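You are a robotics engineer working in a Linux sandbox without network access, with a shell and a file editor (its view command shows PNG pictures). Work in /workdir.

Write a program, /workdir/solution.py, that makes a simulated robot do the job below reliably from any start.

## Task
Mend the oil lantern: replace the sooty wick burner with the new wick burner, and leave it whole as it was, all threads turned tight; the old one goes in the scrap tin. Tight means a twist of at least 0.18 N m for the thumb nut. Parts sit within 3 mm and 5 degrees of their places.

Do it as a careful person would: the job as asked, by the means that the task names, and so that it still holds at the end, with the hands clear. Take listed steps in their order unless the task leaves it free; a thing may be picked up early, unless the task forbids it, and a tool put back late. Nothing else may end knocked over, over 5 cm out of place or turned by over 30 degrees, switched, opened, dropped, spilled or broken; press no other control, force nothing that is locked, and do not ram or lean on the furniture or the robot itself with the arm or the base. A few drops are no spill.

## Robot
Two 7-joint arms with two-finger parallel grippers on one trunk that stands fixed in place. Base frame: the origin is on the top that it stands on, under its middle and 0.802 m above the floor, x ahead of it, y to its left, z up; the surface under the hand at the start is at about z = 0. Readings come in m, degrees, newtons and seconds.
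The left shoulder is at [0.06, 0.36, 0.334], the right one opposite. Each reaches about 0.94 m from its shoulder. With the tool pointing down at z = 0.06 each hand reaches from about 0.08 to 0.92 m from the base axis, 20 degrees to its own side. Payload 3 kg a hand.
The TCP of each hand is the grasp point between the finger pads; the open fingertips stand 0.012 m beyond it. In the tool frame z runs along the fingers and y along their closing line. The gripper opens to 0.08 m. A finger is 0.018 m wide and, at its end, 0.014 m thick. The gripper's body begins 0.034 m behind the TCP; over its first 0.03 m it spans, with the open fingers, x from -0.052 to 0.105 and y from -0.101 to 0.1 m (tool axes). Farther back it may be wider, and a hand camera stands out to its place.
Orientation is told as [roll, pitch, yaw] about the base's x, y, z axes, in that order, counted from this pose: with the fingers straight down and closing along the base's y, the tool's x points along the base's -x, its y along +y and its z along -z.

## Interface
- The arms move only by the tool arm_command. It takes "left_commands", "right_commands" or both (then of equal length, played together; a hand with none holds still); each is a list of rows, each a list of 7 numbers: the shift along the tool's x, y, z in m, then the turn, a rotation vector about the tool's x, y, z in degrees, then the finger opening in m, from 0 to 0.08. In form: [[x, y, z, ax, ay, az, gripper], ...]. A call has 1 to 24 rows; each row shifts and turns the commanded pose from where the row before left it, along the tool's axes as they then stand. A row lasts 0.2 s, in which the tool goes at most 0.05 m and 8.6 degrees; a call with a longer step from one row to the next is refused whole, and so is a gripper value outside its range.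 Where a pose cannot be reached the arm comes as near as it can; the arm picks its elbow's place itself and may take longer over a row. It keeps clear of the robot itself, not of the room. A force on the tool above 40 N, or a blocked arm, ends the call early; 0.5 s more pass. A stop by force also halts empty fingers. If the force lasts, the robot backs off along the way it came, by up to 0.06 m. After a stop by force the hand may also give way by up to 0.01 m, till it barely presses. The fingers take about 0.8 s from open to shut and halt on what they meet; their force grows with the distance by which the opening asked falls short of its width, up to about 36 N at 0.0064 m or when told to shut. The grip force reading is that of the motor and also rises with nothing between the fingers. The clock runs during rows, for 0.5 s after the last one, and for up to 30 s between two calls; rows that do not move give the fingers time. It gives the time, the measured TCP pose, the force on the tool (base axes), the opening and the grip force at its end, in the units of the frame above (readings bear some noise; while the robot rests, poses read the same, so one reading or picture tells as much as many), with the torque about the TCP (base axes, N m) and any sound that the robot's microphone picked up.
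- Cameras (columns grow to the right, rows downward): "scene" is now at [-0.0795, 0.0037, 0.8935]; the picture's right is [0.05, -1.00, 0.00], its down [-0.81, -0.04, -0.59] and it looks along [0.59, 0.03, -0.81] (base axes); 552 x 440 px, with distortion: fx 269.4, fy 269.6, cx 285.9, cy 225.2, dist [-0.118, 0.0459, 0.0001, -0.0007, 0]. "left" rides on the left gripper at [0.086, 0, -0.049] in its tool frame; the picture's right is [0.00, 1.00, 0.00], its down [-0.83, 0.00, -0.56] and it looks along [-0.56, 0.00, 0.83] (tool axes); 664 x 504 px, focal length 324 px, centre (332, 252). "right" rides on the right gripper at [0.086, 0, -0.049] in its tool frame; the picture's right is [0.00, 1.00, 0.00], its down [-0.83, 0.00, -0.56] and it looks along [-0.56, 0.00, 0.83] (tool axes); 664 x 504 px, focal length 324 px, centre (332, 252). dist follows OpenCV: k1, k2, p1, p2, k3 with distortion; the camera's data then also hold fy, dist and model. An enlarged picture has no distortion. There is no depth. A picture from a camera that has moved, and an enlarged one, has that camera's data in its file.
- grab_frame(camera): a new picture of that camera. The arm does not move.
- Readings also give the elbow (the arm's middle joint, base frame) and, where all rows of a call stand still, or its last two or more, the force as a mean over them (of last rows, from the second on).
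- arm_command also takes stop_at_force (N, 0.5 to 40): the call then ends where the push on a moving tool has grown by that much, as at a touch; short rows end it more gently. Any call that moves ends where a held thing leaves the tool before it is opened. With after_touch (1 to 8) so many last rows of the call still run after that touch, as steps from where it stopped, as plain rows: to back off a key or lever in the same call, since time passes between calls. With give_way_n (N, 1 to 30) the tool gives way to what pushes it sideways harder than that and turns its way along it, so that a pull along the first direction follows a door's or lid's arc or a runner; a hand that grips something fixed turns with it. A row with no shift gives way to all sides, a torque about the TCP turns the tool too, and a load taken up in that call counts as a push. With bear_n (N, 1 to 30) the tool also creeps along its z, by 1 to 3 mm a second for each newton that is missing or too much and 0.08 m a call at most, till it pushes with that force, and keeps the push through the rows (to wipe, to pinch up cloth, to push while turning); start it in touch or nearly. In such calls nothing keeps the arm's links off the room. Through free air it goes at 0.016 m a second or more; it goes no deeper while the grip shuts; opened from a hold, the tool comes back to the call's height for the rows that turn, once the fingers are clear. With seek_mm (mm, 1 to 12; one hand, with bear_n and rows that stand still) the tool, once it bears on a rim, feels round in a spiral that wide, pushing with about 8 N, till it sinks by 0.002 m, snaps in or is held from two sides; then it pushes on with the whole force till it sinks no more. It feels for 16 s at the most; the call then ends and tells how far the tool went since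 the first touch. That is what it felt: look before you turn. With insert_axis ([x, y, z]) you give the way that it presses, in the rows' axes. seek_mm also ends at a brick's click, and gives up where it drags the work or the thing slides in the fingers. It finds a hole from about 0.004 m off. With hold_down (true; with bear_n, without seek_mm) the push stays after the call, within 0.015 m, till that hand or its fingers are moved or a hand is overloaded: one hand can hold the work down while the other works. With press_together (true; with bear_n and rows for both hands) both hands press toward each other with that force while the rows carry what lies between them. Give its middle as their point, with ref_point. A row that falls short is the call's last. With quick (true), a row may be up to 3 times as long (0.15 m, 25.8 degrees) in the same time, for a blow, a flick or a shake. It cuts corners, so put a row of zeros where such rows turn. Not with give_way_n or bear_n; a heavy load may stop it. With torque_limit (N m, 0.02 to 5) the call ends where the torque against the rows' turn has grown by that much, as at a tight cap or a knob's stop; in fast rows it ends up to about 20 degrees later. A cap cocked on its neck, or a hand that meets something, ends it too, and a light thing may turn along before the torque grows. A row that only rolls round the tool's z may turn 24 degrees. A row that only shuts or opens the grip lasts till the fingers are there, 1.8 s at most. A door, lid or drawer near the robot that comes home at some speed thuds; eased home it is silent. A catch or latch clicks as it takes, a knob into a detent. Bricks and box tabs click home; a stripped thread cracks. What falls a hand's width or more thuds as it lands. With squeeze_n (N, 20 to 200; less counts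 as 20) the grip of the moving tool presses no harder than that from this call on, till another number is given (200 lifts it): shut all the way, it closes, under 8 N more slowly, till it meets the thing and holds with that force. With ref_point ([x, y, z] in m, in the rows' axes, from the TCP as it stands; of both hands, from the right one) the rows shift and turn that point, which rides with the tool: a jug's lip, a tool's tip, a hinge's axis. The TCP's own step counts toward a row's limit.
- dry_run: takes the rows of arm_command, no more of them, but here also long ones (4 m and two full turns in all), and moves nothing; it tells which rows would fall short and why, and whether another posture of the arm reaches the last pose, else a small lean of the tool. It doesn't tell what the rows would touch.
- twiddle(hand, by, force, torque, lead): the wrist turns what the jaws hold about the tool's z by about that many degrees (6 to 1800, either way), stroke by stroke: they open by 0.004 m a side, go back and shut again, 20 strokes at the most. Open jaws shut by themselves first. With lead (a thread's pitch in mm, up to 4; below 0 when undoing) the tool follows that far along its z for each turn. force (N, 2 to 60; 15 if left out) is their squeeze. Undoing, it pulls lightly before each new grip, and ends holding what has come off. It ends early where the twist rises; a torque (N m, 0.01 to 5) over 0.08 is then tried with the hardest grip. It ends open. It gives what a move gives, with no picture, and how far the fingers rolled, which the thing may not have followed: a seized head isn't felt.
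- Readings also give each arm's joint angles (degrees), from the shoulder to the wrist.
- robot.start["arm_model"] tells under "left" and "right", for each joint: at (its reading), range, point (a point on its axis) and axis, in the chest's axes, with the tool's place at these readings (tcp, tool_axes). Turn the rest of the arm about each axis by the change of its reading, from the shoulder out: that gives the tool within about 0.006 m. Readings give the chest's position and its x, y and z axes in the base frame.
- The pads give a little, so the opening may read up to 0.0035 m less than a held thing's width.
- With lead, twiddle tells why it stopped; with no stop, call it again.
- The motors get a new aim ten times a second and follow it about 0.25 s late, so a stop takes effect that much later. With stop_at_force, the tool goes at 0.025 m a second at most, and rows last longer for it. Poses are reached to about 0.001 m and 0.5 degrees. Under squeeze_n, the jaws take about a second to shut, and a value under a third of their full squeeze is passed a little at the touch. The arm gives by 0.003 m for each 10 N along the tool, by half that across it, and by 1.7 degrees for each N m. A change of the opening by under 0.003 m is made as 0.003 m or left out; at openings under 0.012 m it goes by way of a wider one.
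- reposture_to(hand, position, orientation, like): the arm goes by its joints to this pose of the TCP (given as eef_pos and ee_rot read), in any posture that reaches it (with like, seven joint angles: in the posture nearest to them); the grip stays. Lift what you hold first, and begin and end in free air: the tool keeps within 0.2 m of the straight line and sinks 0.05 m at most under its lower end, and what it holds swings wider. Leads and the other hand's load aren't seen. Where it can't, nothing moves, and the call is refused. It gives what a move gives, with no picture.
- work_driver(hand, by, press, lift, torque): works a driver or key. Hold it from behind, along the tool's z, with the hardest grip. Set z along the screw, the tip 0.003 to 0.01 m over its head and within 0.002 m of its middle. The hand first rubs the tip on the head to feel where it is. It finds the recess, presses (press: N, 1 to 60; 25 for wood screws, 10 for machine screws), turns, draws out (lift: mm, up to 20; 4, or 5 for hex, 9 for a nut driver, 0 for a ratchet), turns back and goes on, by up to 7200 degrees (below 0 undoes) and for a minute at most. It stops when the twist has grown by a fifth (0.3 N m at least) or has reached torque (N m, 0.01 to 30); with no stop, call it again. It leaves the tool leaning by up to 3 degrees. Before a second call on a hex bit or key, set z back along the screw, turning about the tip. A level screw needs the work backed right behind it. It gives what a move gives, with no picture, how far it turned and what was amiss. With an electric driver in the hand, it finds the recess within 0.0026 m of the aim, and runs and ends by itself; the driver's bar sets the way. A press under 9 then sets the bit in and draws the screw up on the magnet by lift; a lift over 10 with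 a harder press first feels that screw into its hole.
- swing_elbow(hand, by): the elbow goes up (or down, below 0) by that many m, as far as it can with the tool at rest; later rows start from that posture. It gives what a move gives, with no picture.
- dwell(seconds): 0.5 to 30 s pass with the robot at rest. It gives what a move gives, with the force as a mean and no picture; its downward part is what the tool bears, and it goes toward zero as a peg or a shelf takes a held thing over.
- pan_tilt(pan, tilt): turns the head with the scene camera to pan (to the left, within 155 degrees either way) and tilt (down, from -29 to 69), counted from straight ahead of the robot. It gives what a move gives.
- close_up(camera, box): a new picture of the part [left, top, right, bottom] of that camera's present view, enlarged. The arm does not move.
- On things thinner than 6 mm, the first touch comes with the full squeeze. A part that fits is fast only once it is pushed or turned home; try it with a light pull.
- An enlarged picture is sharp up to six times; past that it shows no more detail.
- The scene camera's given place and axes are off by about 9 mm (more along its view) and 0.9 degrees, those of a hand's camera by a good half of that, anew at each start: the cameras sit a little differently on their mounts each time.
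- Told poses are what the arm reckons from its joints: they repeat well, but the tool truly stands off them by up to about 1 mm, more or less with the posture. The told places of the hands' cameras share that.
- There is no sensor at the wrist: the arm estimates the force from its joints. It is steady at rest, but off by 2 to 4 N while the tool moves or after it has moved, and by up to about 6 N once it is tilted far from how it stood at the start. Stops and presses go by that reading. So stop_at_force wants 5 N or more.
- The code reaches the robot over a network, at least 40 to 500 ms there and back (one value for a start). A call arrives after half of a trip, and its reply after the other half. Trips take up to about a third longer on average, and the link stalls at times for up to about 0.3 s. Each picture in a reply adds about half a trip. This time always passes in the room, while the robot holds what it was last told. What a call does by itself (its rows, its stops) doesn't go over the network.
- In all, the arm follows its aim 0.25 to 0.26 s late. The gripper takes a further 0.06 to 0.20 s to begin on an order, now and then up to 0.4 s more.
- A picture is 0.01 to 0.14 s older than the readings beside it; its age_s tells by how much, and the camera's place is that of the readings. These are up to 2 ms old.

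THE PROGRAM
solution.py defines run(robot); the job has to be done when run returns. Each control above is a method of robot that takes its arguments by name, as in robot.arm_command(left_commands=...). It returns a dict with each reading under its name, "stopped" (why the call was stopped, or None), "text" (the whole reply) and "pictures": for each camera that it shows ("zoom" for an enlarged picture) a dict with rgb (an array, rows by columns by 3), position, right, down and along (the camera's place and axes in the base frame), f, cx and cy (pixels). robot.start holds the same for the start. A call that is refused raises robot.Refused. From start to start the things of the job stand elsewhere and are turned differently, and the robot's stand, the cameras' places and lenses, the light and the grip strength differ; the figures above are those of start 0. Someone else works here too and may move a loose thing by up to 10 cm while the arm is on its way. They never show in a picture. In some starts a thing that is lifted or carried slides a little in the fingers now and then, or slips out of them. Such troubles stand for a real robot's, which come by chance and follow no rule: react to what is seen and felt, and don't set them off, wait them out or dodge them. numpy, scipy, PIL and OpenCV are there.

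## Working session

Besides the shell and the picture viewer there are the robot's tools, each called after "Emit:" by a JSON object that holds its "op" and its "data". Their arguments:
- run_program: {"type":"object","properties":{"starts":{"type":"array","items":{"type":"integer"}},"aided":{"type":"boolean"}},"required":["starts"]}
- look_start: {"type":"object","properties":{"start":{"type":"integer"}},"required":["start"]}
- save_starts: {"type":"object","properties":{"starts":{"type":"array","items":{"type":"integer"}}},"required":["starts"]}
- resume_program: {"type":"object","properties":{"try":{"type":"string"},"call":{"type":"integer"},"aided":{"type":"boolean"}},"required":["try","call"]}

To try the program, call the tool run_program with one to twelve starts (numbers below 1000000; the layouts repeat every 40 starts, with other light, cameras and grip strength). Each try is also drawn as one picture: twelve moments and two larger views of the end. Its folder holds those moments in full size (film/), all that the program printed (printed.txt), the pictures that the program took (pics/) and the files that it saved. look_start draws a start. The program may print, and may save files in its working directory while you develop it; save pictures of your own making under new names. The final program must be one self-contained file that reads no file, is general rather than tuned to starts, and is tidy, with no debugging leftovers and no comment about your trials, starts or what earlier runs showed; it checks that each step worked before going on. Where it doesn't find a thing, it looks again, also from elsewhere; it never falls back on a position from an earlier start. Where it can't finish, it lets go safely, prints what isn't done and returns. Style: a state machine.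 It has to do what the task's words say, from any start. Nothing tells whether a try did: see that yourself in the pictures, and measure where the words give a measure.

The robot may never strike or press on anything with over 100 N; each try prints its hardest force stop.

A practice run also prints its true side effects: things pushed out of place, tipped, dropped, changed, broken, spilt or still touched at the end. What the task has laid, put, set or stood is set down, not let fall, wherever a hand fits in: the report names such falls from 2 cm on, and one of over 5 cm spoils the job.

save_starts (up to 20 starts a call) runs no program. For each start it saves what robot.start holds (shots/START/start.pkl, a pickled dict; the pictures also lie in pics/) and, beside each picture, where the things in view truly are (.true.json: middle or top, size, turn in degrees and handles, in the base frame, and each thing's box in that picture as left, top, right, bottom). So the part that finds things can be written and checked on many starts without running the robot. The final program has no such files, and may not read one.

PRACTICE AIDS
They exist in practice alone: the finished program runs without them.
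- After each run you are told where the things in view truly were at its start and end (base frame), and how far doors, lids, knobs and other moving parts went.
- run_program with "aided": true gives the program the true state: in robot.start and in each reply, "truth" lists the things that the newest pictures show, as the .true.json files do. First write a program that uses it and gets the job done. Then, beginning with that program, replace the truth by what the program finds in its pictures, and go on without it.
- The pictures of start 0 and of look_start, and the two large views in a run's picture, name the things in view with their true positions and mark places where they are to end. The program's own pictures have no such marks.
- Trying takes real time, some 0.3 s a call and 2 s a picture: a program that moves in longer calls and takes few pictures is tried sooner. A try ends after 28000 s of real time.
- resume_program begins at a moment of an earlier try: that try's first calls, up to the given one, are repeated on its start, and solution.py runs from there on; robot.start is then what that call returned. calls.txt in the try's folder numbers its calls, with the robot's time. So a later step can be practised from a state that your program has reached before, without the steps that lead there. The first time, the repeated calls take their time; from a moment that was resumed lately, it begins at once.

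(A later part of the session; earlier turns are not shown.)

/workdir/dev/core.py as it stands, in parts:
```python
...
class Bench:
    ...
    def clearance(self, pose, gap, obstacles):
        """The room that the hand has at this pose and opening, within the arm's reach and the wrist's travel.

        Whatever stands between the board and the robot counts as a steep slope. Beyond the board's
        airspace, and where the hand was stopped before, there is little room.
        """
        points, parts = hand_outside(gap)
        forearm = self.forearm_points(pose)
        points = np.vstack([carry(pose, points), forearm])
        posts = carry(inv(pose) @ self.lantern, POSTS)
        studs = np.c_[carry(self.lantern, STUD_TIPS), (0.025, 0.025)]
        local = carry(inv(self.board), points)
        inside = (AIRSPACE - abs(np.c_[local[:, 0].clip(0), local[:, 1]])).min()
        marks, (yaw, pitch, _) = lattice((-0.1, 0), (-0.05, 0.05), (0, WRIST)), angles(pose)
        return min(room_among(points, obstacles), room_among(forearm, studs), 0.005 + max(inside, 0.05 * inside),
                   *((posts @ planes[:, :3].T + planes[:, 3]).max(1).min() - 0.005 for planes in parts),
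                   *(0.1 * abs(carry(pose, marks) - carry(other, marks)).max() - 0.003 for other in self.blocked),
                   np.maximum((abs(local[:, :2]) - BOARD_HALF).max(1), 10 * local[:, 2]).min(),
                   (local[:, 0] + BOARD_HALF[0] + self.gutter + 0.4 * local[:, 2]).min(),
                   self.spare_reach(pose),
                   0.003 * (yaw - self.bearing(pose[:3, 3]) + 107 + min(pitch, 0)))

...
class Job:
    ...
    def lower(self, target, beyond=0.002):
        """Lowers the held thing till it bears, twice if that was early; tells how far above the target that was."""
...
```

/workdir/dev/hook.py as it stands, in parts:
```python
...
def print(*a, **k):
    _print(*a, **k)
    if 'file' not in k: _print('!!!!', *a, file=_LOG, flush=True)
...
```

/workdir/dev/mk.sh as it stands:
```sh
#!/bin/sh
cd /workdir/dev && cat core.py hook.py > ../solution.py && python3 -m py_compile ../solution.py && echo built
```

```bash
cd /workdir; sed -i 's/STUD_TIPS), (0.025, 0.025)\]/STUD_TIPS), (0.02, 0.02)]/' dev/core.py; python3 - <<'EOF'
import ast,re,collections
s=open('/workdir/dev/core.py').read(); t=ast.parse(s)
names=collections.Counter(re.findall(r'[A-Za-z_]\w*',s))
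states={n.lower() for n in re.findall(r'^    ([A-Z_]+) = auto',s,re.M)}
for n in ast.walk(t):
    if isinstance(n,(ast.FunctionDef,ast.ClassDef)) and names[n.name]<2 and n.name not in states: print('unused def',n.name)
    if isinstance(n,ast.Name) and isinstance(n.ctx,ast.Store) and names[n.id]<2: print('unused',n.id,n.lineno)
    if isinstance(n,ast.alias) and names[(n.asname or n.name).split('.')[0]]<2: print('unused import',n.name)
for f in ast.walk(t):
    if isinstance(f,ast.FunctionDef):
        st={n.id for n in ast.walk(f) if isinstance(n,ast.Name) and isinstance(n.ctx,ast.Store)}|{a.arg for a in f.args.args}
        ld={n.id for n in ast.walk(f) if isinstance(n,ast.Name) and isinstance(n.ctx,ast.Load)}
        for v in st-ld-{'_','self'}: print('unused local',f.name,v)
EOF
grep -n -i "open(\|pickle\|truth\|trial\|start [0-9]\|earlier run\|TODO\|debug" dev/core.py; diff dev/core_055.py dev/core.py | grep '^>' | cut -c1-130
```

```text
> from scipy.spatial.distance import cdist
> DECK, RING_TOP, SOCKET_TOP, POST_TOP, PLATE_TOP, STUD_TOP = 0.04, 0.0483, 0.0503, 0.1412, 0.1452, 0.156
> STUD_TIPS = lattice((-POST_X, POST_X), (0,), (STUD_TOP,))
> SOCKET = [lathe("light", (0.0151, SOCKET_TOP)), lathe("-light", (0.0112, SOCKET_TOP))]
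> FINGERTIPS = lattice((-0.009, 0.009), (-0.014, 0.014), (-0.012,))  # when shut
> LEANS = (-33, -24, -15, -7, 0, 7, 15, 24, 33, 45)  # pitches that are tried for getting at a thing
> LIFTS = lattice((0,), (0,), (0, 0.008))
> SNUG = -0.002  # room with which the hand just gets by, as its outside is drawn a little large
> GUTTER = 0.03  # strip of bare table between the board and whatever stands nearer the robot
> ELBOW_ROOM = 0.13  # that the hand needs round the lantern's axis
> def room_among(points, cylinders):
>     """How far the points keep from upright cylinders. Heights are known best, so they count tenfold."""
>     aside = cdist(points[:, :2], cylinders[:, :2]) - cylinders[:, 3]
>     return np.maximum(aside, 10 * (points[:, 2:] - cylinders[:, 2])).min()
> 
> 
>         self.gutter = GUTTER  # how far the table is known to be free on the robot's side of the board
>         points = points_of(thing.kind.shape, pose)
>         aside = points[:, :2] - self.lantern[:2, 3]
>         on_board = (abs(carry(inv(self.board), points.mean(0))[:2]) < BOARD_HALF - 0.02).all()
>         floors = LEVEL * on_board + DECK * (norm(aside, axis=1) < 0.05)
>         borne = points[:, 2].min() < LEVEL + TIN_RIM or norm(aside.mean(0)) < 0.08
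>         return borne and (points[:, 2] > floors - 0.004).all()
>         found += [(self.lantern, (0, 0, DECK), BASE_RADIUS), (self.lantern, (0, 0, RING_TOP), 0.032),
>                   (self.lantern, (0, 0, SOCKET_TOP), 0.02)]
>         forearm = self.forearm_points(pose)
>         points = np.vstack([carry(pose, points), forearm])
>         studs = np.c_[carry(self.lantern, STUD_TIPS), (0.02, 0.02)]
>         return min(room_among(points, obstacles), room_among(forearm, studs), 0.005 + max(inside, 0.05 * inside),
>                    (local[:, 0] + BOARD_HALF[0] + self.gutter + 0.4 * local[:, 2]).min(),
>     def grips_on(self, thing):
>         """Yields poses of the hand round a thing however it lies, each with what speaks against it.
>         can be undone with a grip, the better. A burner may also be gathered in from off its middle.
>         pose, kind, is_burner = thing.pose, thing.kind, thing in (self.old, self.new)
>         place = grip_point(kind, pose)
>         shifts = lattice((-0.01, -0.005, 0, 0.004), ticks(0.016, 0.008), (0, 0.008)) if is_burner else LIFTS
>         for yaw, pitch in product(self.within_wrist(place, heading_of(pose[:3, 2]) + np.arange(0, 180, 7.5)), LEANS):
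>             grasp = inv(stance(place, yaw, pitch)) @ pose
>             if askew > kind.askew and not is_burner or thing is self.hood and tilt_of(grasp) > 97:
>                 continue
>             amiss = abs(pitch) if thing is self.old else best_pitch(kind, grasp)[1] + 0.1 * abs(pitch)
>             amiss += 100 * askew + 150 * (askew > kind.askew) + 0.02 * abs(yaw - self.bearing(place))
>             for shift in shifts @ np.array([(*pose[:2, 2], 0), (*unit(yaw + 90), 0), (0, 0, 1)]):
>                 yield amiss + 3e3 * norm(shift), stance(place + shift, yaw, pitch)
> 
>     def way_to_take(self, thing):
>         """The best grip on a stray thing that there is room for, as the hand's pose and opening, or None.
> 
>         There must be room on the way in, and nothing else between the fingers.
>         """
>         kind, obstacles, best, least = thing.kind, self.obstacles(thing), None, np.inf
>         for amiss, hand in sorted(self.grips_on(thing), key=lambda grip: grip[0]):
>             points = points_of(kind.shape, inv(hand) @ thing.pose)
>             gap = max(kind.gap, round(2 * abs(points[:, 1]).max() + 0.01, 3) * (thing in (self.old, self.new)))
>             if amiss < least and points[:, 2].max() < PALM - 0.002 and gap <= FULLY_OPEN:
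>                 swept = lattice(ticks(0.009, 0.0045), ticks(gap / 2 + 0.012, 0.003), FINGERTIPS[:1, 2])
>                 room = room_among(carry(hand, swept), obstacles)
>                 for back, opening in ((0, gap), (0, kind.width), (0.025, gap), (0.05, gap)):
>                     if room > SNUG:
>                         room = min(room, self.clearance(hand @ rigid((0, 0, back)), opening, obstacles))
>                 amiss += 3e4 * max(0.005 - room, 0)
>                 if room > SNUG and amiss < least:
>                     best, least = (hand, gap), amiss
>         return best
>         """The poses between which the shut fingers push a thing out of a corner, or None.
> 
>         The push goes toward the open, the way the thing is least apt to roll, and as far as there is room.
>         """
>         with_thing = np.vstack([obstacles, np.c_[points, np.full(len(points), 0.005)]])
>         posts, axis = carry(self.lantern, POSTS), pose[:3, 1 if thing is self.hood else 2]
>         pushes, ways = np.arange(0.008, 0.05, 0.008), []
>             goals = middle + np.outer(pushes + 0.015, way)
>             space = np.min([(cdist(goals[:, :2], in_the_way[:, :2]) - in_the_way[:, 3]).min(1),
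>                             np.minimum.accumulate(cdist(goals, posts).min(1)) * 2 - 0.04,
>                             (BOARD_HALF - abs(carry(inv(self.board), goals)[:, :2])).min(1)], 0)
>             worths = np.minimum(space, 0.08) + pushes - 0.05 * abs(np.cross(axis, way)[2])
>                 tips = carry(stance(middle, yaw, pitch), FINGERTIPS)
>                 touch = stance(middle + ((points @ way).min() - (tips @ way).max()) * way, yaw, pitch)
>                 start = rigid(-0.015 * way) @ touch
>                 room = self.clearance(touch, 0.0, obstacles)
>                 room = min(room, self.clearance(start, 0.0, with_thing)) if room > SNUG else room
>                 for push, worth in zip(pushes, worths):
>                     end = rigid(push * way) @ touch
>                     room = min(room, self.clearance(end, 0.0, obstacles)) if room > SNUG else room
>                     if room > SNUG:
>                         ways.append((worth + 3 * min(room, 0.004) - 1e-4 * abs(pitch), (start, end)))
>         return max(ways, key=lambda way: way[0], default=(0, None))[1]
>     STRIP = auto()
>         self.doubtful, self.bench.blocked, self.bench.gutter = [], [], GUTTER
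>         if not (0.5 < width / thing.kind.width < 1.7 if thing.astray else abs(width - thing.kind.width) < 0.004):
>         rear = points_of(kind.shape, inv(bench.board) @ thing.pose)[:, 0].min()
>         bench.gutter = np.clip(0.005 - rear - BOARD_HALF[0], GUTTER, 3 * GUTTER)
>         if goal is State.PARK and norm((thing.pose - bench.lantern)[:2, 3]) > ELBOW_ROOM + kind.radius:
>         way = self.bench.way_to_take(thing)
>         if way is None:
>         target, gap = way
>         self.hand.grip(gap)
>         way = upturned and bench.way_to_tip(thing) or bench.way_to_shove(thing)
>         if bench.hood.fitted and (way is None or self.visits[State.SHOVE] > 4):
>             return State.STRIP
>         if way is None:
>             raise Setback(f"there is no room to get at the {thing.name}")
>         start, end = way
> 
>     def strip(self):
>         """Plans to take off whatever keeps the hand from a stray nut, to fetch it, and to go on from there."""
>         bench, nut = self.bench, self.tasks[0].thing
>         self.tasks = [*(Task(thing, State.PARK) for thing in (*bench.nuts, bench.hood, bench.chimney) if thing.fitted),
>                       *(Task(thing, State.PARK) for thing in bench.nuts if thing.astray),
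>                       *(task for task in self.tasks if task.thing in (bench.old, bench.new)),
>                       *(Task(thing, State.FIT) for thing in (bench.chimney, bench.hood, *bench.nuts))]
>         self.visits.clear()
>         raise Setback(f"the {nut.name} lies too close to the lantern, which is taken apart first")
```

```bash
cd /workdir; cp dev/core.py solution.py; cp dev/core.py dev/core_067.py; python3 -m py_compile solution.py && md5sum solution.py && wc -l solution.py
```

```text
2f26d1aa34d4f05e801290a8cb638488  solution.py
1680 solution.py
```

Emit:
{"op": "run_program", "data": {"starts": [20011,21012,22013,23014,24015,25016,26017,27018,28019,29020,30021,31022]}}

```text
start 20011: the program ran to its end; ended at 1428 s after 771 calls; force stops 0; side effects: none; picture: runs/067_start20011/film.png
truly, at the start (base frame, m): lantern base middle [0.506, -0.118, 0.088], turned 116.0 degrees; new wick burner middle [0.71, -0.464, 0.033], turned 72.0 degrees; glass chimney middle [0.506, -0.118, 0.1], turned 116.0 degrees; lantern hood middle [0.506, -0.118, 0.17], turned 116.0 degrees; thumb nut middle [0.529, -0.165, 0.163], turned 116.0 degrees; thumb nut middle [0.483, -0.072, 0.163], turned 116.0 degrees; sooty wick burner middle [0.506, -0.118, 0.073], turned 116.0 degrees; scrap tin top [0.598, 0.139, 0.014], turned 90.0 degrees; scrap tin middle [0.598, 0.139, 0.025], turned 90.0 degrees; grey work board middle [0.584, -0.191, 0.01], turned 90.0 degrees
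truly, at the end (base frame, m): lantern base middle [0.499, -0.123, 0.088], turned 113.0 degrees; new wick burner middle [0.499, -0.122, 0.073], turned 79.0 degrees; glass chimney middle [0.499, -0.122, 0.1], turned 114.0 degrees; lantern hood middle [0.499, -0.121, 0.17], turned 113.0 degrees; thumb nut middle [0.519, -0.17, 0.163], turned 175.0 degrees; thumb nut middle [0.478, -0.075, 0.163], turned 174.0 degrees; sooty wick burner middle [0.6, 0.14, 0.037], turned 145.0 degrees; scrap tin top [0.598, 0.139, 0.014], turned 90.0 degrees
The lantern is mended.

start 21012: the program ran to its end; ended at 2074 s after 744 calls; force stops 0; side effects: lantern glass broken; picture: runs/067_start21012/film.png
truly, at the start (base frame, m): lantern base middle [0.734, -0.117, 0.088], turned 89.0 degrees; new wick burner middle [0.65, -0.375, 0.033], turned -84.0 degrees; glass chimney middle [0.734, -0.117, 0.1], turned 89.0 degrees; lantern hood middle [0.734, -0.117, 0.17], turned 89.0 degrees; thumb nut middle [0.733, -0.169, 0.163], turned 89.0 degrees; thumb nut middle [0.735, -0.065, 0.163], turned 89.0 degrees; sooty wick burner middle [0.734, -0.117, 0.073], turned 89.0 degrees; scrap tin top [0.647, 0.185, 0.014], turned 91.0 degrees; scrap tin middle [0.647, 0.185, 0.025], turned 91.0 degrees; grey work board middle [0.636, -0.145, 0.01], turned 91.0 degrees; lantern leaflet middle [0.293, -0.19, 0.133], turned 100.0 degrees
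truly, at the end (base frame, m): lantern base middle [0.731, -0.117, 0.088], turned 89.0 degrees; new wick burner middle [0.65, -0.375, 0.033], turned -84.0 degrees; glass chimney middle [18.467, 6.662, -60.847], turned -14.0 degrees; lantern hood middle [0.574, -0.265, 0.029], turned 100.0 degrees; thumb nut middle [0.62, 0.035, 0.018], turned 70.0 degrees; thumb nut middle [0.764, -0.313, 0.018], turned 50.0 degrees; sooty wick burner middle [0.731, -0.117, 0.073], turned 89.0 degrees; scrap tin top [0.647, 0.185, 0.014], turned 91.0 degrees; lantern leaflet middle [0.271, -0.202, 0.133], turned 97.0 degrees
TAKE_OFF: the chimney slipped out of the fingers
TAKE_OFF: the chimney slipped out of the fingers
HUNT: cannot find the chimney
HUNT: cannot find the chimney
HUNT: cannot find the chimney
HUNT: cannot find the chimney
Not done: park the chimney.
Not done: scrap the sooty burner.
Not done: fit the new burner.
Not done: fit the chimney.
Not done: fit the hood.
Not done: fit the first thumb nut.
Not done: fit the second thumb nut.

start 22013: the program ran to its end; ended at 1251 s after 728 calls; force stops 0; side effects: none; picture: runs/067_start22013/film.png
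truly, at the start (base frame, m): lantern base middle [0.575, -0.103, 0.088], turned 113.0 degrees; new wick burner middle [0.68, -0.431, 0.033], turned 169.0 degrees; glass chimney middle [0.575, -0.103, 0.1], turned 113.0 degrees; lantern hood middle [0.575, -0.103, 0.17], turned 113.0 degrees; thumb nut middle [0.596, -0.151, 0.163], turned 113.0 degrees; thumb nut middle [0.555, -0.055, 0.163], turned 113.0 degrees; sooty wick burner middle [0.575, -0.103, 0.073], turned 113.0 degrees; scrap tin top [0.608, 0.176, 0.014], turned 90.0 degrees; scrap tin middle [0.608, 0.176, 0.025], turned 90.0 degrees; grey work board middle [0.592, -0.154, 0.01], turned 90.0 degrees
truly, at the end (base frame, m): lantern base middle [0.575, -0.097, 0.088], turned 115.0 degrees; new wick burner middle [0.576, -0.097, 0.073], turned -65.0 degrees; glass chimney middle [0.575, -0.097, 0.1], turned 114.0 degrees; lantern hood middle [0.575, -0.098, 0.17], turned 115.0 degrees; thumb nut middle [0.597, -0.144, 0.163], turned 159.0 degrees; thumb nut middle [0.554, -0.049, 0.163], turned -162.0 degrees; sooty wick burner middle [0.611, 0.178, 0.037], turned 35.0 degrees; scrap tin top [0.609, 0.176, 0.014], turned 90.0 degrees; lantern leaflet middle [0.274, -0.144, 0.133], turned 84.0 degrees
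The lantern is mended.

start 23014: the program ran to its end; ended at 1380 s after 766 calls; force stops 0; side effects: none; picture: runs/067_start23014/film.png
truly, at the start (base frame, m): lantern base middle [0.681, -0.138, 0.088], turned 59.0 degrees; new wick burner middle [0.594, -0.309, 0.033], turned 66.0 degrees; glass chimney middle [0.681, -0.138, 0.1], turned 59.0 degrees; lantern hood middle [0.681, -0.138, 0.17], turned 59.0 degrees; thumb nut middle [0.654, -0.183, 0.163], turned 59.0 degrees; thumb nut middle [0.707, -0.094, 0.163], turned 59.0 degrees; sooty wick burner middle [0.681, -0.138, 0.073], turned 59.0 degrees; scrap tin top [0.646, 0.223, 0.014], turned 91.0 degrees; scrap tin middle [0.646, 0.223, 0.025], turned 91.0 degrees; grey work board middle [0.634, -0.107, 0.01], turned 91.0 degrees; lantern leaflet middle [0.298, -0.127, 0.133], turned 98.0 degrees
truly, at the end (base frame, m): lantern base middle [0.678, -0.132, 0.088], turned 56.0 degrees; new wick burner middle [0.677, -0.132, 0.073], turned 82.0 degrees; glass chimney middle [0.677, -0.131, 0.1], turned 48.0 degrees; lantern hood middle [0.678, -0.132, 0.17], turned 56.0 degrees; thumb nut middle [0.649, -0.175, 0.163], turned 117.0 degrees; thumb nut middle [0.707, -0.088, 0.163], turned 91.0 degrees; sooty wick burner middle [0.652, 0.229, 0.037], turned 35.0 degrees; scrap tin top [0.646, 0.223, 0.014], turned 91.0 degrees; lantern leaflet middle [0.298, -0.127, 0.133], turned 98.0 degrees
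PICK_UP: the chimney slipped out of the fingers
PICK_UP: the second thumb nut slipped out of the fingers
The lantern is mended.

start 24015: the program ran to its end; ended at 2872 s after 1598 calls; force stops 0; side effects: none; picture: runs/067_start24015/film.png
truly, at the start (base frame, m): lantern base middle [0.561, -0.101, 0.088], turned 100.0 degrees; new wick burner middle [0.766, -0.219, 0.033], turned -172.0 degrees; glass chimney middle [0.561, -0.101, 0.1], turned 100.0 degrees; lantern hood middle [0.561, -0.101, 0.17], turned 100.0 degrees; thumb nut middle [0.57, -0.152, 0.163], turned 100.0 degrees; thumb nut middle [0.552, -0.05, 0.163], turned 100.0 degrees; sooty wick burner middle [0.561, -0.101, 0.073], turned 100.0 degrees; scrap tin top [0.651, 0.167, 0.014], turned 90.0 degrees; scrap tin middle [0.651, 0.167, 0.025], turned 90.0 degrees; grey work board middle [0.637, -0.163, 0.01], turned 90.0 degrees; lantern leaflet middle [0.304, -0.06, 0.133], turned 93.0 degrees
truly, at the end (base frame, m): lantern base middle [0.582, -0.082, 0.088], turned 97.0 degrees; new wick burner middle [0.582, -0.082, 0.073], turned -92.0 degrees; glass chimney middle [0.582, -0.082, 0.1], turned 88.0 degrees; lantern hood middle [0.582, -0.081, 0.17], turned 97.0 degrees; thumb nut middle [0.588, -0.134, 0.163], turned 158.0 degrees; thumb nut middle [0.575, -0.031, 0.163], turned 86.0 degrees; sooty wick burner middle [0.655, 0.174, 0.037], turned 36.0 degrees; scrap tin top [0.652, 0.168, 0.014], turned 90.0 degrees
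FIT: the first thumb nut does not go into its place
FIT: the first thumb nut does not go into its place
STAND_UP: the first thumb nut slipped out of the fingers
FIT: the first thumb nut does not go into its place
FIT: the first thumb nut does not go into its place
FIT: the first thumb nut does not go into its place
FIT: the first thumb nut does not go into its place
FIT: the second thumb nut does not go into its place
FIT: the second thumb nut does not go into its place
FIT: the second thumb nut does not go into its place
FIT: the second thumb nut does not go into its place
APPROACH: the second thumb nut does not stand where it should
The lantern is mended.

start 25016: the program ran to its end; ended at 1152 s after 706 calls; force stops 0; side effects: none; picture: runs/067_start25016/film.png
truly, at the start (base frame, m): lantern base middle [0.726, -0.222, 0.088], turned 61.0 degrees; new wick burner middle [0.613, -0.361, 0.033], turned -116.0 degrees; glass chimney middle [0.726, -0.222, 0.1], turned 61.0 degrees; lantern hood middle [0.726, -0.222, 0.17], turned 61.0 degrees; thumb nut middle [0.701, -0.268, 0.163], turned 61.0 degrees; thumb nut middle [0.751, -0.177, 0.163], turned 61.0 degrees; sooty wick burner middle [0.726, -0.222, 0.073], turned 61.0 degrees; scrap tin top [0.6, -0.034, 0.014], turned 24.0 degrees; scrap tin middle [0.6, -0.034, 0.025], turned 24.0 degrees; lantern leaflet middle [0.32, -0.242, 0.133], turned 92.0 degrees; grey work board middle [0.633, -0.176, 0.01], turned 89.0 degrees
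truly, at the end (base frame, m): lantern base middle [0.731, -0.222, 0.088], turned 51.0 degrees; new wick burner middle [0.731, -0.222, 0.073], turned -100.0 degrees; glass chimney middle [0.731, -0.221, 0.1], turned 50.0 degrees; lantern hood middle [0.732, -0.222, 0.17], turned 51.0 degrees; thumb nut middle [0.698, -0.262, 0.163], turned -85.0 degrees; thumb nut middle [0.764, -0.182, 0.163], turned 130.0 degrees; sooty wick burner middle [0.602, -0.033, 0.037], turned 149.0 degrees; scrap tin top [0.6, -0.034, 0.014], turned 24.0 degrees; lantern leaflet middle [0.32, -0.242, 0.133], turned 92.0 degrees
The lantern is mended.

start 26017: the program ran to its end; ended at 1179 s after 715 calls; force stops 0; side effects: none; picture: runs/067_start26017/film.png
truly, at the start (base frame, m): lantern base middle [0.592, -0.049, 0.088], turned 59.0 degrees; new wick burner middle [0.592, -0.282, 0.033], turned 27.0 degrees; glass chimney middle [0.592, -0.049, 0.1], turned 59.0 degrees; lantern hood middle [0.592, -0.049, 0.17], turned 59.0 degrees; thumb nut middle [0.566, -0.094, 0.163], turned 59.0 degrees; thumb nut middle [0.619, -0.005, 0.163], turned 59.0 degrees; sooty wick burner middle [0.592, -0.049, 0.073], turned 59.0 degrees; scrap tin top [0.599, 0.23, 0.014], turned 89.0 degrees; scrap tin middle [0.599, 0.23, 0.025], turned 89.0 degrees; grey work board middle [0.581, -0.1, 0.01], turned 89.0 degrees; lantern leaflet middle [0.24, -0.071, 0.133], turned 81.0 degrees
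truly, at the end (base frame, m): lantern base middle [0.594, -0.048, 0.088], turned 58.0 degrees; new wick burner middle [0.594, -0.048, 0.073], turned 41.0 degrees; glass chimney middle [0.594, -0.047, 0.1], turned 57.0 degrees; lantern hood middle [0.595, -0.047, 0.17], turned 59.0 degrees; thumb nut middle [0.567, -0.092, 0.163], turned 120.0 degrees; thumb nut middle [0.621, -0.003, 0.163], turned 103.0 degrees; sooty wick burner middle [0.605, 0.237, 0.037], turned 35.0 degrees; scrap tin top [0.599, 0.23, 0.014], turned 89.0 degrees
The lantern is mended.

start 27018: the program ran to its end; ended at 1269 s after 733 calls; force stops 0; side effects: none; picture: runs/067_start27018/film.png
truly, at the start (base frame, m): lantern base middle [0.6, -0.04, 0.088], turned 97.0 degrees; new wick burner middle [0.631, -0.43, 0.033], turned -162.0 degrees; glass chimney middle [0.6, -0.04, 0.1], turned 97.0 degrees; lantern hood middle [0.6, -0.04, 0.17], turned 97.0 degrees; thumb nut middle [0.606, -0.092, 0.163], turned 97.0 degrees; thumb nut middle [0.594, 0.011, 0.163], turned 97.0 degrees; sooty wick burner middle [0.6, -0.04, 0.073], turned 97.0 degrees; scrap tin top [0.594, 0.162, 0.014], turned 91.0 degrees; grey work board middle [0.584, -0.168, 0.01], turned 91.0 degrees; scrap tin middle [0.594, 0.162, 0.025], turned 91.0 degrees; lantern leaflet middle [0.261, -0.172, 0.133], turned 86.0 degrees
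truly, at the end (base frame, m): lantern base middle [0.602, -0.04, 0.088], turned 93.0 degrees; new wick burner middle [0.602, -0.039, 0.073], turned -48.0 degrees; glass chimney middle [0.602, -0.039, 0.1], turned 94.0 degrees; lantern hood middle [0.603, -0.039, 0.17], turned 93.0 degrees; thumb nut middle [0.605, -0.092, 0.163], turned 77.0 degrees; thumb nut middle [0.599, 0.012, 0.163], turned -5.0 degrees; sooty wick burner middle [0.595, 0.164, 0.037], turned 36.0 degrees; scrap tin top [0.594, 0.163, 0.014], turned 91.0 degrees; lantern leaflet middle [0.261, -0.172, 0.133], turned 86.0 degrees
The lantern is mended.

start 28019: the program ran to its end; ended at 1247 s after 715 calls; force stops 0; side effects: none; picture: runs/067_start28019/film.png
truly, at the start (base frame, m): lantern base middle [0.686, -0.18, 0.088], turned 127.0 degrees; new wick burner middle [0.51, -0.067, 0.033], turned 135.0 degrees; glass chimney middle [0.686, -0.18, 0.1], turned 127.0 degrees; lantern hood middle [0.686, -0.18, 0.17], turned 127.0 degrees; thumb nut middle [0.718, -0.221, 0.163], turned 127.0 degrees; thumb nut middle [0.655, -0.138, 0.163], turned 127.0 degrees; sooty wick burner middle [0.686, -0.18, 0.073], turned 127.0 degrees; scrap tin top [0.594, 0.191, 0.014], turned 91.0 degrees; scrap tin middle [0.594, 0.191, 0.025], turned 91.0 degrees
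truly, at the end (base frame, m): lantern base middle [0.683, -0.177, 0.088], turned 126.0 degrees; new wick burner middle [0.683, -0.177, 0.073], turned 83.0 degrees; glass chimney middle [0.683, -0.177, 0.1], turned 126.0 degrees; lantern hood middle [0.684, -0.178, 0.17], turned 126.0 degrees; thumb nut middle [0.714, -0.219, 0.163], turned -171.0 degrees; thumb nut middle [0.653, -0.135, 0.163], turned -169.0 degrees; sooty wick burner middle [0.596, 0.193, 0.037], turned 146.0 degrees; scrap tin top [0.594, 0.191, 0.014], turned 91.0 degrees; lantern leaflet middle [0.25, -0.131, 0.133], turned 97.0 degrees
The lantern is mended.

start 29020: the program ran to its end; ended at 1139 s after 686 calls; force stops 0; side effects: none; picture: runs/067_start29020/film.png
truly, at the start (base frame, m): lantern base middle [0.621, -0.141, 0.088], turned 83.0 degrees; new wick burner middle [0.746, -0.181, 0.033], turned -141.0 degrees; glass chimney middle [0.621, -0.141, 0.1], turned 83.0 degrees; lantern hood middle [0.621, -0.141, 0.17], turned 83.0 degrees; thumb nut middle [0.615, -0.192, 0.163], turned 83.0 degrees; thumb nut middle [0.627, -0.089, 0.163], turned 83.0 degrees; sooty wick burner middle [0.621, -0.141, 0.073], turned 83.0 degrees; scrap tin top [0.656, 0.158, 0.014], turned 90.0 degrees; grey work board middle [0.64, -0.172, 0.01], turned 90.0 degrees; scrap tin middle [0.656, 0.158, 0.025], turned 90.0 degrees; lantern leaflet middle [0.314, -0.137, 0.133], turned 87.0 degrees
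truly, at the end (base frame, m): lantern base middle [0.622, -0.138, 0.088], turned 82.0 degrees; new wick burner middle [0.622, -0.139, 0.073], turned -89.0 degrees; glass chimney middle [0.622, -0.138, 0.1], turned 81.0 degrees; lantern hood middle [0.622, -0.138, 0.17], turned 82.0 degrees; thumb nut middle [0.614, -0.19, 0.163], turned 157.0 degrees; thumb nut middle [0.629, -0.087, 0.163], turned 144.0 degrees; sooty wick burner middle [0.661, 0.163, 0.037], turned 35.0 degrees; scrap tin top [0.656, 0.158, 0.014], turned 90.0 degrees; lantern leaflet middle [0.314, -0.137, 0.133], turned 87.0 degrees
The lantern is mended.

start 30021: the program ran to its end; ended at 1582 s after 787 calls; force stops 0; side effects: none; picture: runs/067_start30021/film.png
truly, at the start (base frame, m): lantern base middle [0.571, -0.088, 0.088], turned 63.0 degrees; new wick burner middle [0.555, -0.344, 0.033], turned 34.0 degrees; glass chimney middle [0.571, -0.088, 0.1], turned 63.0 degrees; lantern hood middle [0.571, -0.088, 0.17], turned 63.0 degrees; thumb nut middle [0.548, -0.135, 0.163], turned 63.0 degrees; thumb nut middle [0.594, -0.042, 0.163], turned 63.0 degrees; sooty wick burner middle [0.571, -0.088, 0.073], turned 63.0 degrees; scrap tin top [0.599, 0.182, 0.014], turned 91.0 degrees; scrap tin middle [0.599, 0.182, 0.025], turned 91.0 degrees; grey work board middle [0.588, -0.148, 0.01], turned 91.0 degrees
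truly, at the end (base frame, m): lantern base middle [0.567, -0.09, 0.088], turned 58.0 degrees; new wick burner middle [0.566, -0.089, 0.073], turned 80.0 degrees; glass chimney middle [0.567, -0.089, 0.1], turned 58.0 degrees; lantern hood middle [0.566, -0.09, 0.17], turned 58.0 degrees; thumb nut middle [0.539, -0.134, 0.163], turned 124.0 degrees; thumb nut middle [0.594, -0.046, 0.163], turned 122.0 degrees; sooty wick burner middle [0.595, 0.182, 0.037], turned 36.0 degrees; scrap tin top [0.6, 0.183, 0.014], turned 91.0 degrees
TAKE_OFF: the sooty burner slipped out of the fingers
PICK_UP: the new burner slipped out of the fingers
The lantern is mended.

start 31022: the program ran to its end; ended at 1286 s after 688 calls; force stops 0; side effects: none; picture: runs/067_start31022/film.png
truly, at the start (base frame, m): lantern base middle [0.601, -0.071, 0.088], turned 122.0 degrees; new wick burner middle [0.685, -0.211, 0.033], turned -5.0 degrees; glass chimney middle [0.601, -0.071, 0.1], turned 122.0 degrees; lantern hood middle [0.601, -0.071, 0.17], turned 122.0 degrees; thumb nut middle [0.628, -0.116, 0.163], turned 122.0 degrees; thumb nut middle [0.574, -0.027, 0.163], turned 122.0 degrees; sooty wick burner middle [0.601, -0.071, 0.073], turned 122.0 degrees; scrap tin top [0.648, 0.223, 0.014], turned 90.0 degrees; scrap tin middle [0.648, 0.223, 0.025], turned 90.0 degrees; lantern leaflet middle [0.296, -0.174, 0.133], turned 92.0 degrees
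truly, at the end (base frame, m): lantern base middle [0.591, -0.061, 0.088], turned 129.0 degrees; new wick burner middle [0.59, -0.061, 0.073], turned -14.0 degrees; glass chimney middle [0.591, -0.062, 0.1], turned 129.0 degrees; lantern hood middle [0.591, -0.062, 0.17], turned 129.0 degrees; thumb nut middle [0.624, -0.101, 0.163], turned -165.0 degrees; thumb nut middle [0.558, -0.021, 0.163], turned -14.0 degrees; sooty wick burner middle [0.654, 0.228, 0.037], turned 145.0 degrees; scrap tin top [0.648, 0.223, 0.014], turned 90.0 degrees; lantern leaflet middle [0.296, -0.174, 0.133], turned 92.0 degrees
The lantern is mended.
```

View /workdir/runs/067_start21012/film.png

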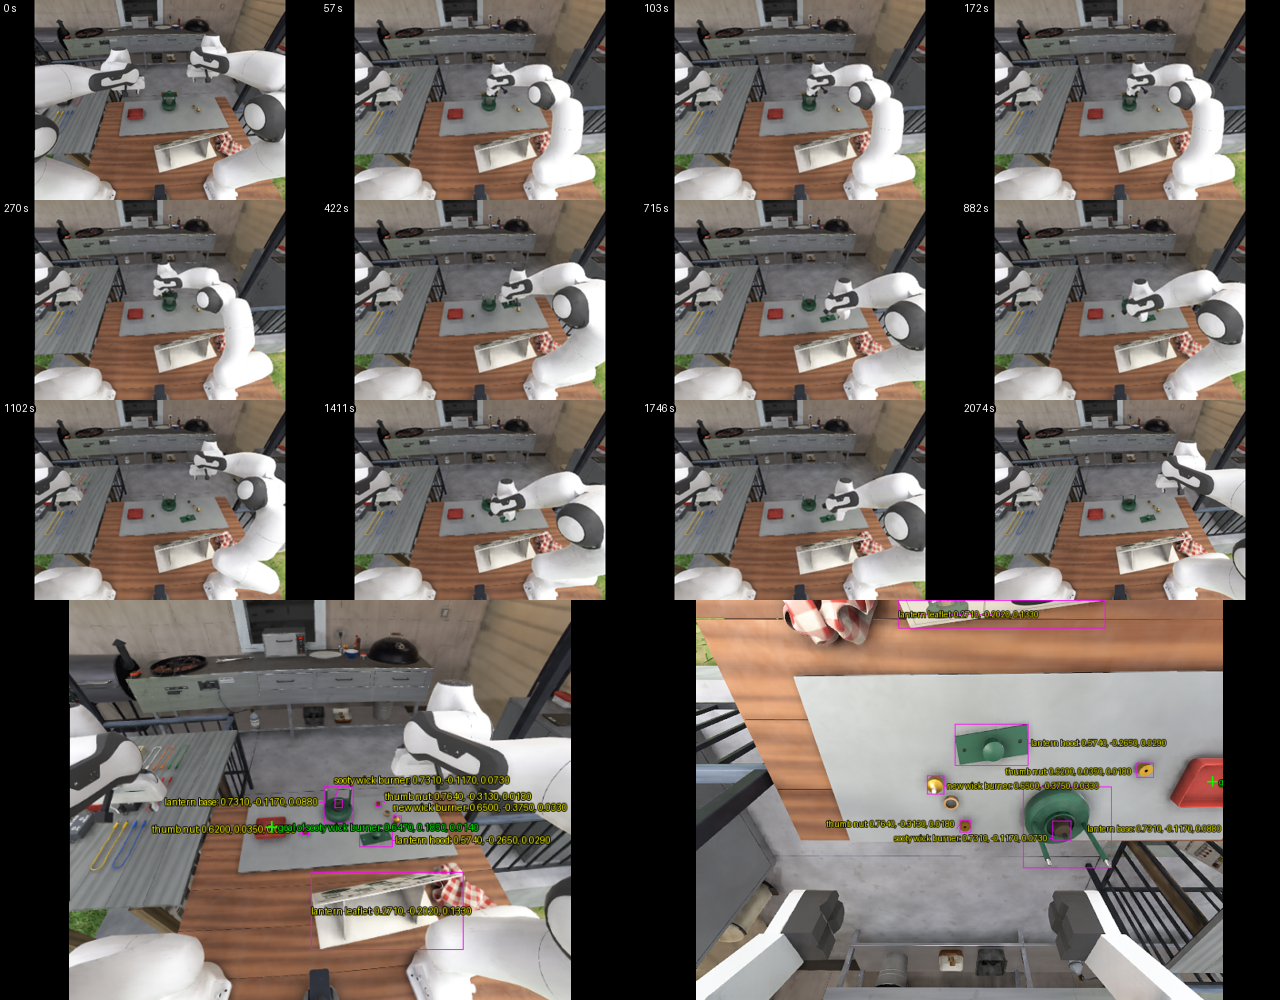

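```bash
cd /workdir; ls runs/067_start21012 runs/067_start21012/film; ls runs/067_start21012/pics | wc -l; ls runs/067_start21012/pics | grep png | tr '\n' ' '; sed -n 225,300p runs/067_start21012/calls.txt | tr '\n' ';'; sh dev/mk.sh
```

```text
runs/067_start21012:
calls.txt
film
film.png
pics
printed.txt
solution.py

runs/067_start21012/film:
00_0s.png
01_57s.png
02_103s.png
03_172s.png
04_270s.png
05_422s.png
06_715s.png
07_882s.png
08_1102s.png
09_1411s.png
10_1746s.png
11_2074s.png
452
000_left.png 000_right.png 000_scene.png 004_right.png 006_right.png 008_right.png 011_right.png 014_right.png 016_right.png 019_right.png 021_right.png 024_right.png 026_right.png 029_right.png 033_right.png 034_right.png 037_right.png 044_right.png 052_right.png 060_right.png 067_right.png 075_right.png 083_right.png 090_right.png 097_right.png 104_right.png 111_right.png 118_right.png 125_right.png 132_right.png 139_right.png 142_right.png 144_right.png 155_right.png 159_right.png 160_right.png 162_right.png 169_right.png 176_right.png 182_right.png 189_right.png 195_right.png 202_right.png 209_right.png 215_right.png 222_right.png 228_right.png 235_right.png 241_right.png 248_right.png 254_right.png 257_right.png 260_right.png 270_right.png 274_right.png 286_right.png 290_right.png 299_right.png 301_right.png 303_right.png 306_right.png 313_right.png 315_right.png 318_right.png 320_right.png 322_right.png 324_right.png 327_right.png 329_right.png 331_right.png 343_right.png 345_right.png 347_right.png 349_right.png 351_right.png 354_right.png 359_right.png 361_right.png 363_right.png 367_right.png 369_right.png 371_right.png 374_right.png 376_right.png 378_right.png 390_right.png 392_right.png 394_right.png 396_right.png 398_right.png 400_right.png 406_right.png 408_right.png 410_right.png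 422_right.png 424_right.png 426_right.png 428_right.png 430_right.png 432_right.png 438_right.png 440_right.png 442_right.png 454_right.png 456_right.png 458_right.png 460_right.png 462_right.png 464_right.png 469_right.png 471_right.png 473_right.png 477_right.png 479_right.png 481_right.png 483_right.png 485_right.png 487_right.png 499_right.png 501_right.png 503_right.png 505_right.png 507_right.png 509_right.png 515_right.png 517_right.png 519_right.png 522_right.png 524_right.png 526_right.png 529_right.png 531_right.png 533_right.png 536_right.png 538_right.png 540_right.png 543_right.png 545_right.png 547_right.png 550_right.png 552_right.png 554_right.png 557_right.png 559_right.png 561_right.png 564_right.png 566_right.png 568_right.png 571_right.png 573_right.png 575_right.png 578_right.png 580_right.png 582_right.png 585_right.png 587_right.png 589_right.png 592_right.png 594_right.png 596_right.png 607_right.png 609_right.png 611_right.png 613_right.png 615_right.png 617_right.png 623_right.png 625_right.png 627_right.png 638_right.png 640_right.png 642_right.png 644_right.png 646_right.png 648_right.png 654_right.png 656_right.png 658_right.png 671_right.png 673_right.png 675_right.png 677_right.png 679_right.png 681_right.png 687_right.png 689_right.png 691_right.png 693_right.png 695_right.png 697_right.png 699_right.png 701_right.png 703_right.png 707_right.png 709_right.png 711_right.png 713_right.png 715_right.png 717_right.png 719_right.png 721_right.png 723_right.png 735_right.png 737_right.png 739_right.png 741_right.png 743_right.png 745_right.png 750_right.png 752_right.png 754_right.png 766_right.png 768_right.png 770_right.png 772_right.png 774_right.png 776_right.png 781_right.png 783_right.png 785_right.png 796_right.png 799_right.png 801_right.png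 803_right.png 805_right.png 807_right.png 225 387.0 s arm_command;226 389.9 s arm_command;227 392.5 s arm_command;228 396.8 s arm_command;229 398.1 s arm_command;230 400.3 s arm_command;231 400.3 s grab_frame;232 401.6 s arm_command;233 406.4 s arm_command;234 408.7 s arm_command;235 408.8 s grab_frame;236 412.3 s arm_command;237 413.6 s arm_command;238 416.4 s arm_command;239 418.2 s arm_command;240 421.9 s arm_command;241 424.6 s arm_command;242 427.0 s arm_command;243 430.6 s arm_command;244 432.0 s arm_command;245 434.4 s arm_command;246 434.5 s grab_frame;247 436.0 s arm_command;248 439.7 s arm_command;249 442.3 s arm_command;250 442.4 s grab_frame;251 446.4 s arm_command;252 448.4 s arm_command;253 451.1 s arm_command;254 452.9 s arm_command;255 454.5 s arm_command;256 456.1 s arm_command;257 460.6 s arm_command;258 460.7 s grab_frame;259 465.1 s arm_command;260 465.2 s grab_frame;261 469.6 s arm_command;262 469.6 s grab_frame;263 493.0 s arm_command;264 493.0 s grab_frame;265 497.1 s arm_command;266 499.2 s arm_command;267 502.0 s arm_command;268 503.9 s arm_command;269 505.4 s arm_command;270 510.4 s arm_command;271 510.4 s grab_frame;272 514.9 s arm_command;273 514.9 s grab_frame;274 519.3 s arm_command;275 519.4 s grab_frame;276 539.0 s arm_command;277 539.0 s grab_frame;278 541.4 s arm_command;279 541.5 s grab_frame;280 544.7 s arm_command;281 544.8 s grab_frame;282 572.2 s arm_command;283 572.2 s grab_frame;284 576.7 s arm_command;285 576.7 s grab_frame;286 581.1 s arm_command;287 581.2 s grab_frame;288 593.5 s arm_command;289 595.9 s arm_command;290 597.7 s arm_command;291 601.5 s arm_command;292 605.2 s arm_command;293 607.6 s arm_command;294 609.8 s arm_command;295 611.5 s arm_command;296 615.3 s arm_command;297 619.1 s arm_command;298 619.1 s grab_frame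;299 621.5 s arm_command;300 621.6 s grab_frame;built
```

Emit:
{"op": "run_program", "data": {"starts": [21012,24015], "aided": true}}

```text
start 21012: the program ran to its end; ended at 1177 s after 721 calls; force stops 0; side effects: none; picture: runs/068_start21012/film.png
truly, at the start (base frame, m): lantern base middle [0.734, -0.117, 0.088], turned 89.0 degrees; new wick burner middle [0.65, -0.375, 0.033], turned -84.0 degrees; glass chimney middle [0.734, -0.117, 0.1], turned 89.0 degrees; lantern hood middle [0.734, -0.117, 0.17], turned 89.0 degrees; thumb nut middle [0.733, -0.169, 0.163], turned 89.0 degrees; thumb nut middle [0.735, -0.065, 0.163], turned 89.0 degrees; sooty wick burner middle [0.734, -0.117, 0.073], turned 89.0 degrees; scrap tin top [0.647, 0.185, 0.014], turned 91.0 degrees; scrap tin middle [0.647, 0.185, 0.025], turned 91.0 degrees; grey work board middle [0.636, -0.145, 0.01], turned 91.0 degrees; lantern leaflet middle [0.293, -0.19, 0.133], turned 100.0 degrees
truly, at the end (base frame, m): lantern base middle [0.73, -0.115, 0.088], turned 84.0 degrees; new wick burner middle [0.73, -0.114, 0.073], turned -25.0 degrees; glass chimney middle [0.73, -0.114, 0.1], turned 84.0 degrees; lantern hood middle [0.73, -0.114, 0.17], turned 85.0 degrees; thumb nut middle [0.725, -0.166, 0.163], turned 9.0 degrees; thumb nut middle [0.735, -0.063, 0.163], turned 148.0 degrees; sooty wick burner middle [0.653, 0.189, 0.037], turned 35.0 degrees; scrap tin top [0.647, 0.186, 0.014], turned 91.0 degrees; lantern leaflet middle [0.293, -0.19, 0.133], turned 100.0 degrees
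APPROACH: the hood does not stand where it should
The lantern is mended.

start 24015: the program ran to its end; ended at 3313 s after 1749 calls; force stops 0; side effects: none; picture: runs/068_start24015/film.png
truly, at the start (base frame, m): lantern base middle [0.561, -0.101, 0.088], turned 100.0 degrees; new wick burner middle [0.766, -0.219, 0.033], turned -172.0 degrees; glass chimney middle [0.561, -0.101, 0.1], turned 100.0 degrees; lantern hood middle [0.561, -0.101, 0.17], turned 100.0 degrees; thumb nut middle [0.57, -0.152, 0.163], turned 100.0 degrees; thumb nut middle [0.552, -0.05, 0.163], turned 100.0 degrees; sooty wick burner middle [0.561, -0.101, 0.073], turned 100.0 degrees; scrap tin top [0.651, 0.167, 0.014], turned 90.0 degrees; scrap tin middle [0.651, 0.167, 0.025], turned 90.0 degrees; grey work board middle [0.637, -0.163, 0.01], turned 90.0 degrees; lantern leaflet middle [0.304, -0.06, 0.133], turned 93.0 degrees
truly, at the end (base frame, m): lantern base middle [0.582, -0.095, 0.088], turned 107.0 degrees; new wick burner middle [0.582, -0.095, 0.073], turned -83.0 degrees; glass chimney middle [0.582, -0.095, 0.1], turned 98.0 degrees; lantern hood middle [0.582, -0.094, 0.17], turned 107.0 degrees; thumb nut middle [0.597, -0.145, 0.163], turned -173.0 degrees; thumb nut middle [0.747, -0.496, 0.018], turned -119.0 degrees; sooty wick burner middle [0.654, 0.173, 0.037], turned 45.0 degrees; scrap tin top [0.651, 0.168, 0.014], turned 90.0 degrees
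FIT: the second thumb nut does not go into its place
FIT: the second thumb nut does not go into its place
STAND_UP: the second thumb nut slipped out of the fingers
FIT: the second thumb nut does not go into its place
FIT: the second thumb nut does not go into its place
FIT: the second thumb nut does not go into its place
FIT: the second thumb nut does not go into its place
FIT: the second thumb nut does not go into its place
FIT: the second thumb nut does not go into its place
FIT: the second thumb nut does not go into its place
FIT: the second thumb nut does not go into its place
STAND_UP: the second thumb nut slipped out of the fingers
FIT: the second thumb nut does not go into its place
FIT: the second thumb nut does not go into its place
APPROACH: the second thumb nut does not stand where it should
PICK_UP: the second thumb nut slipped out of the fingers
FIT: the second thumb nut does not go into its place
FIT: the second thumb nut does not go into its place
FIT: the second thumb nut does not go into its place
FIT: the second thumb nut does not go into its place
Not done: fit the second thumb nut.
WITHDRAW: the second thumb nut slipped out of the fingers
```

```bash
cd /workdir; python3 - <<'EOF'
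import cv2,numpy as np
n=[290,299,301,303,306,313,315,318,320,322,324,327]
ims=[cv2.resize(cv2.imread(f'runs/067_start21012/pics/{k:03d}_right.png'),None,fx=.66,fy=.66,interpolation=cv2.INTER_AREA) for k in n]
for im,k in zip(ims,n): cv2.putText(im,str(k),(5,20),0,.7,(0,0,255),2)
cv2.imwrite('v/m1.png',np.vstack([np.hstack(ims[i:i+3]) for i in range(0,12,3)]))
EOF
```

```text
(no output)
```

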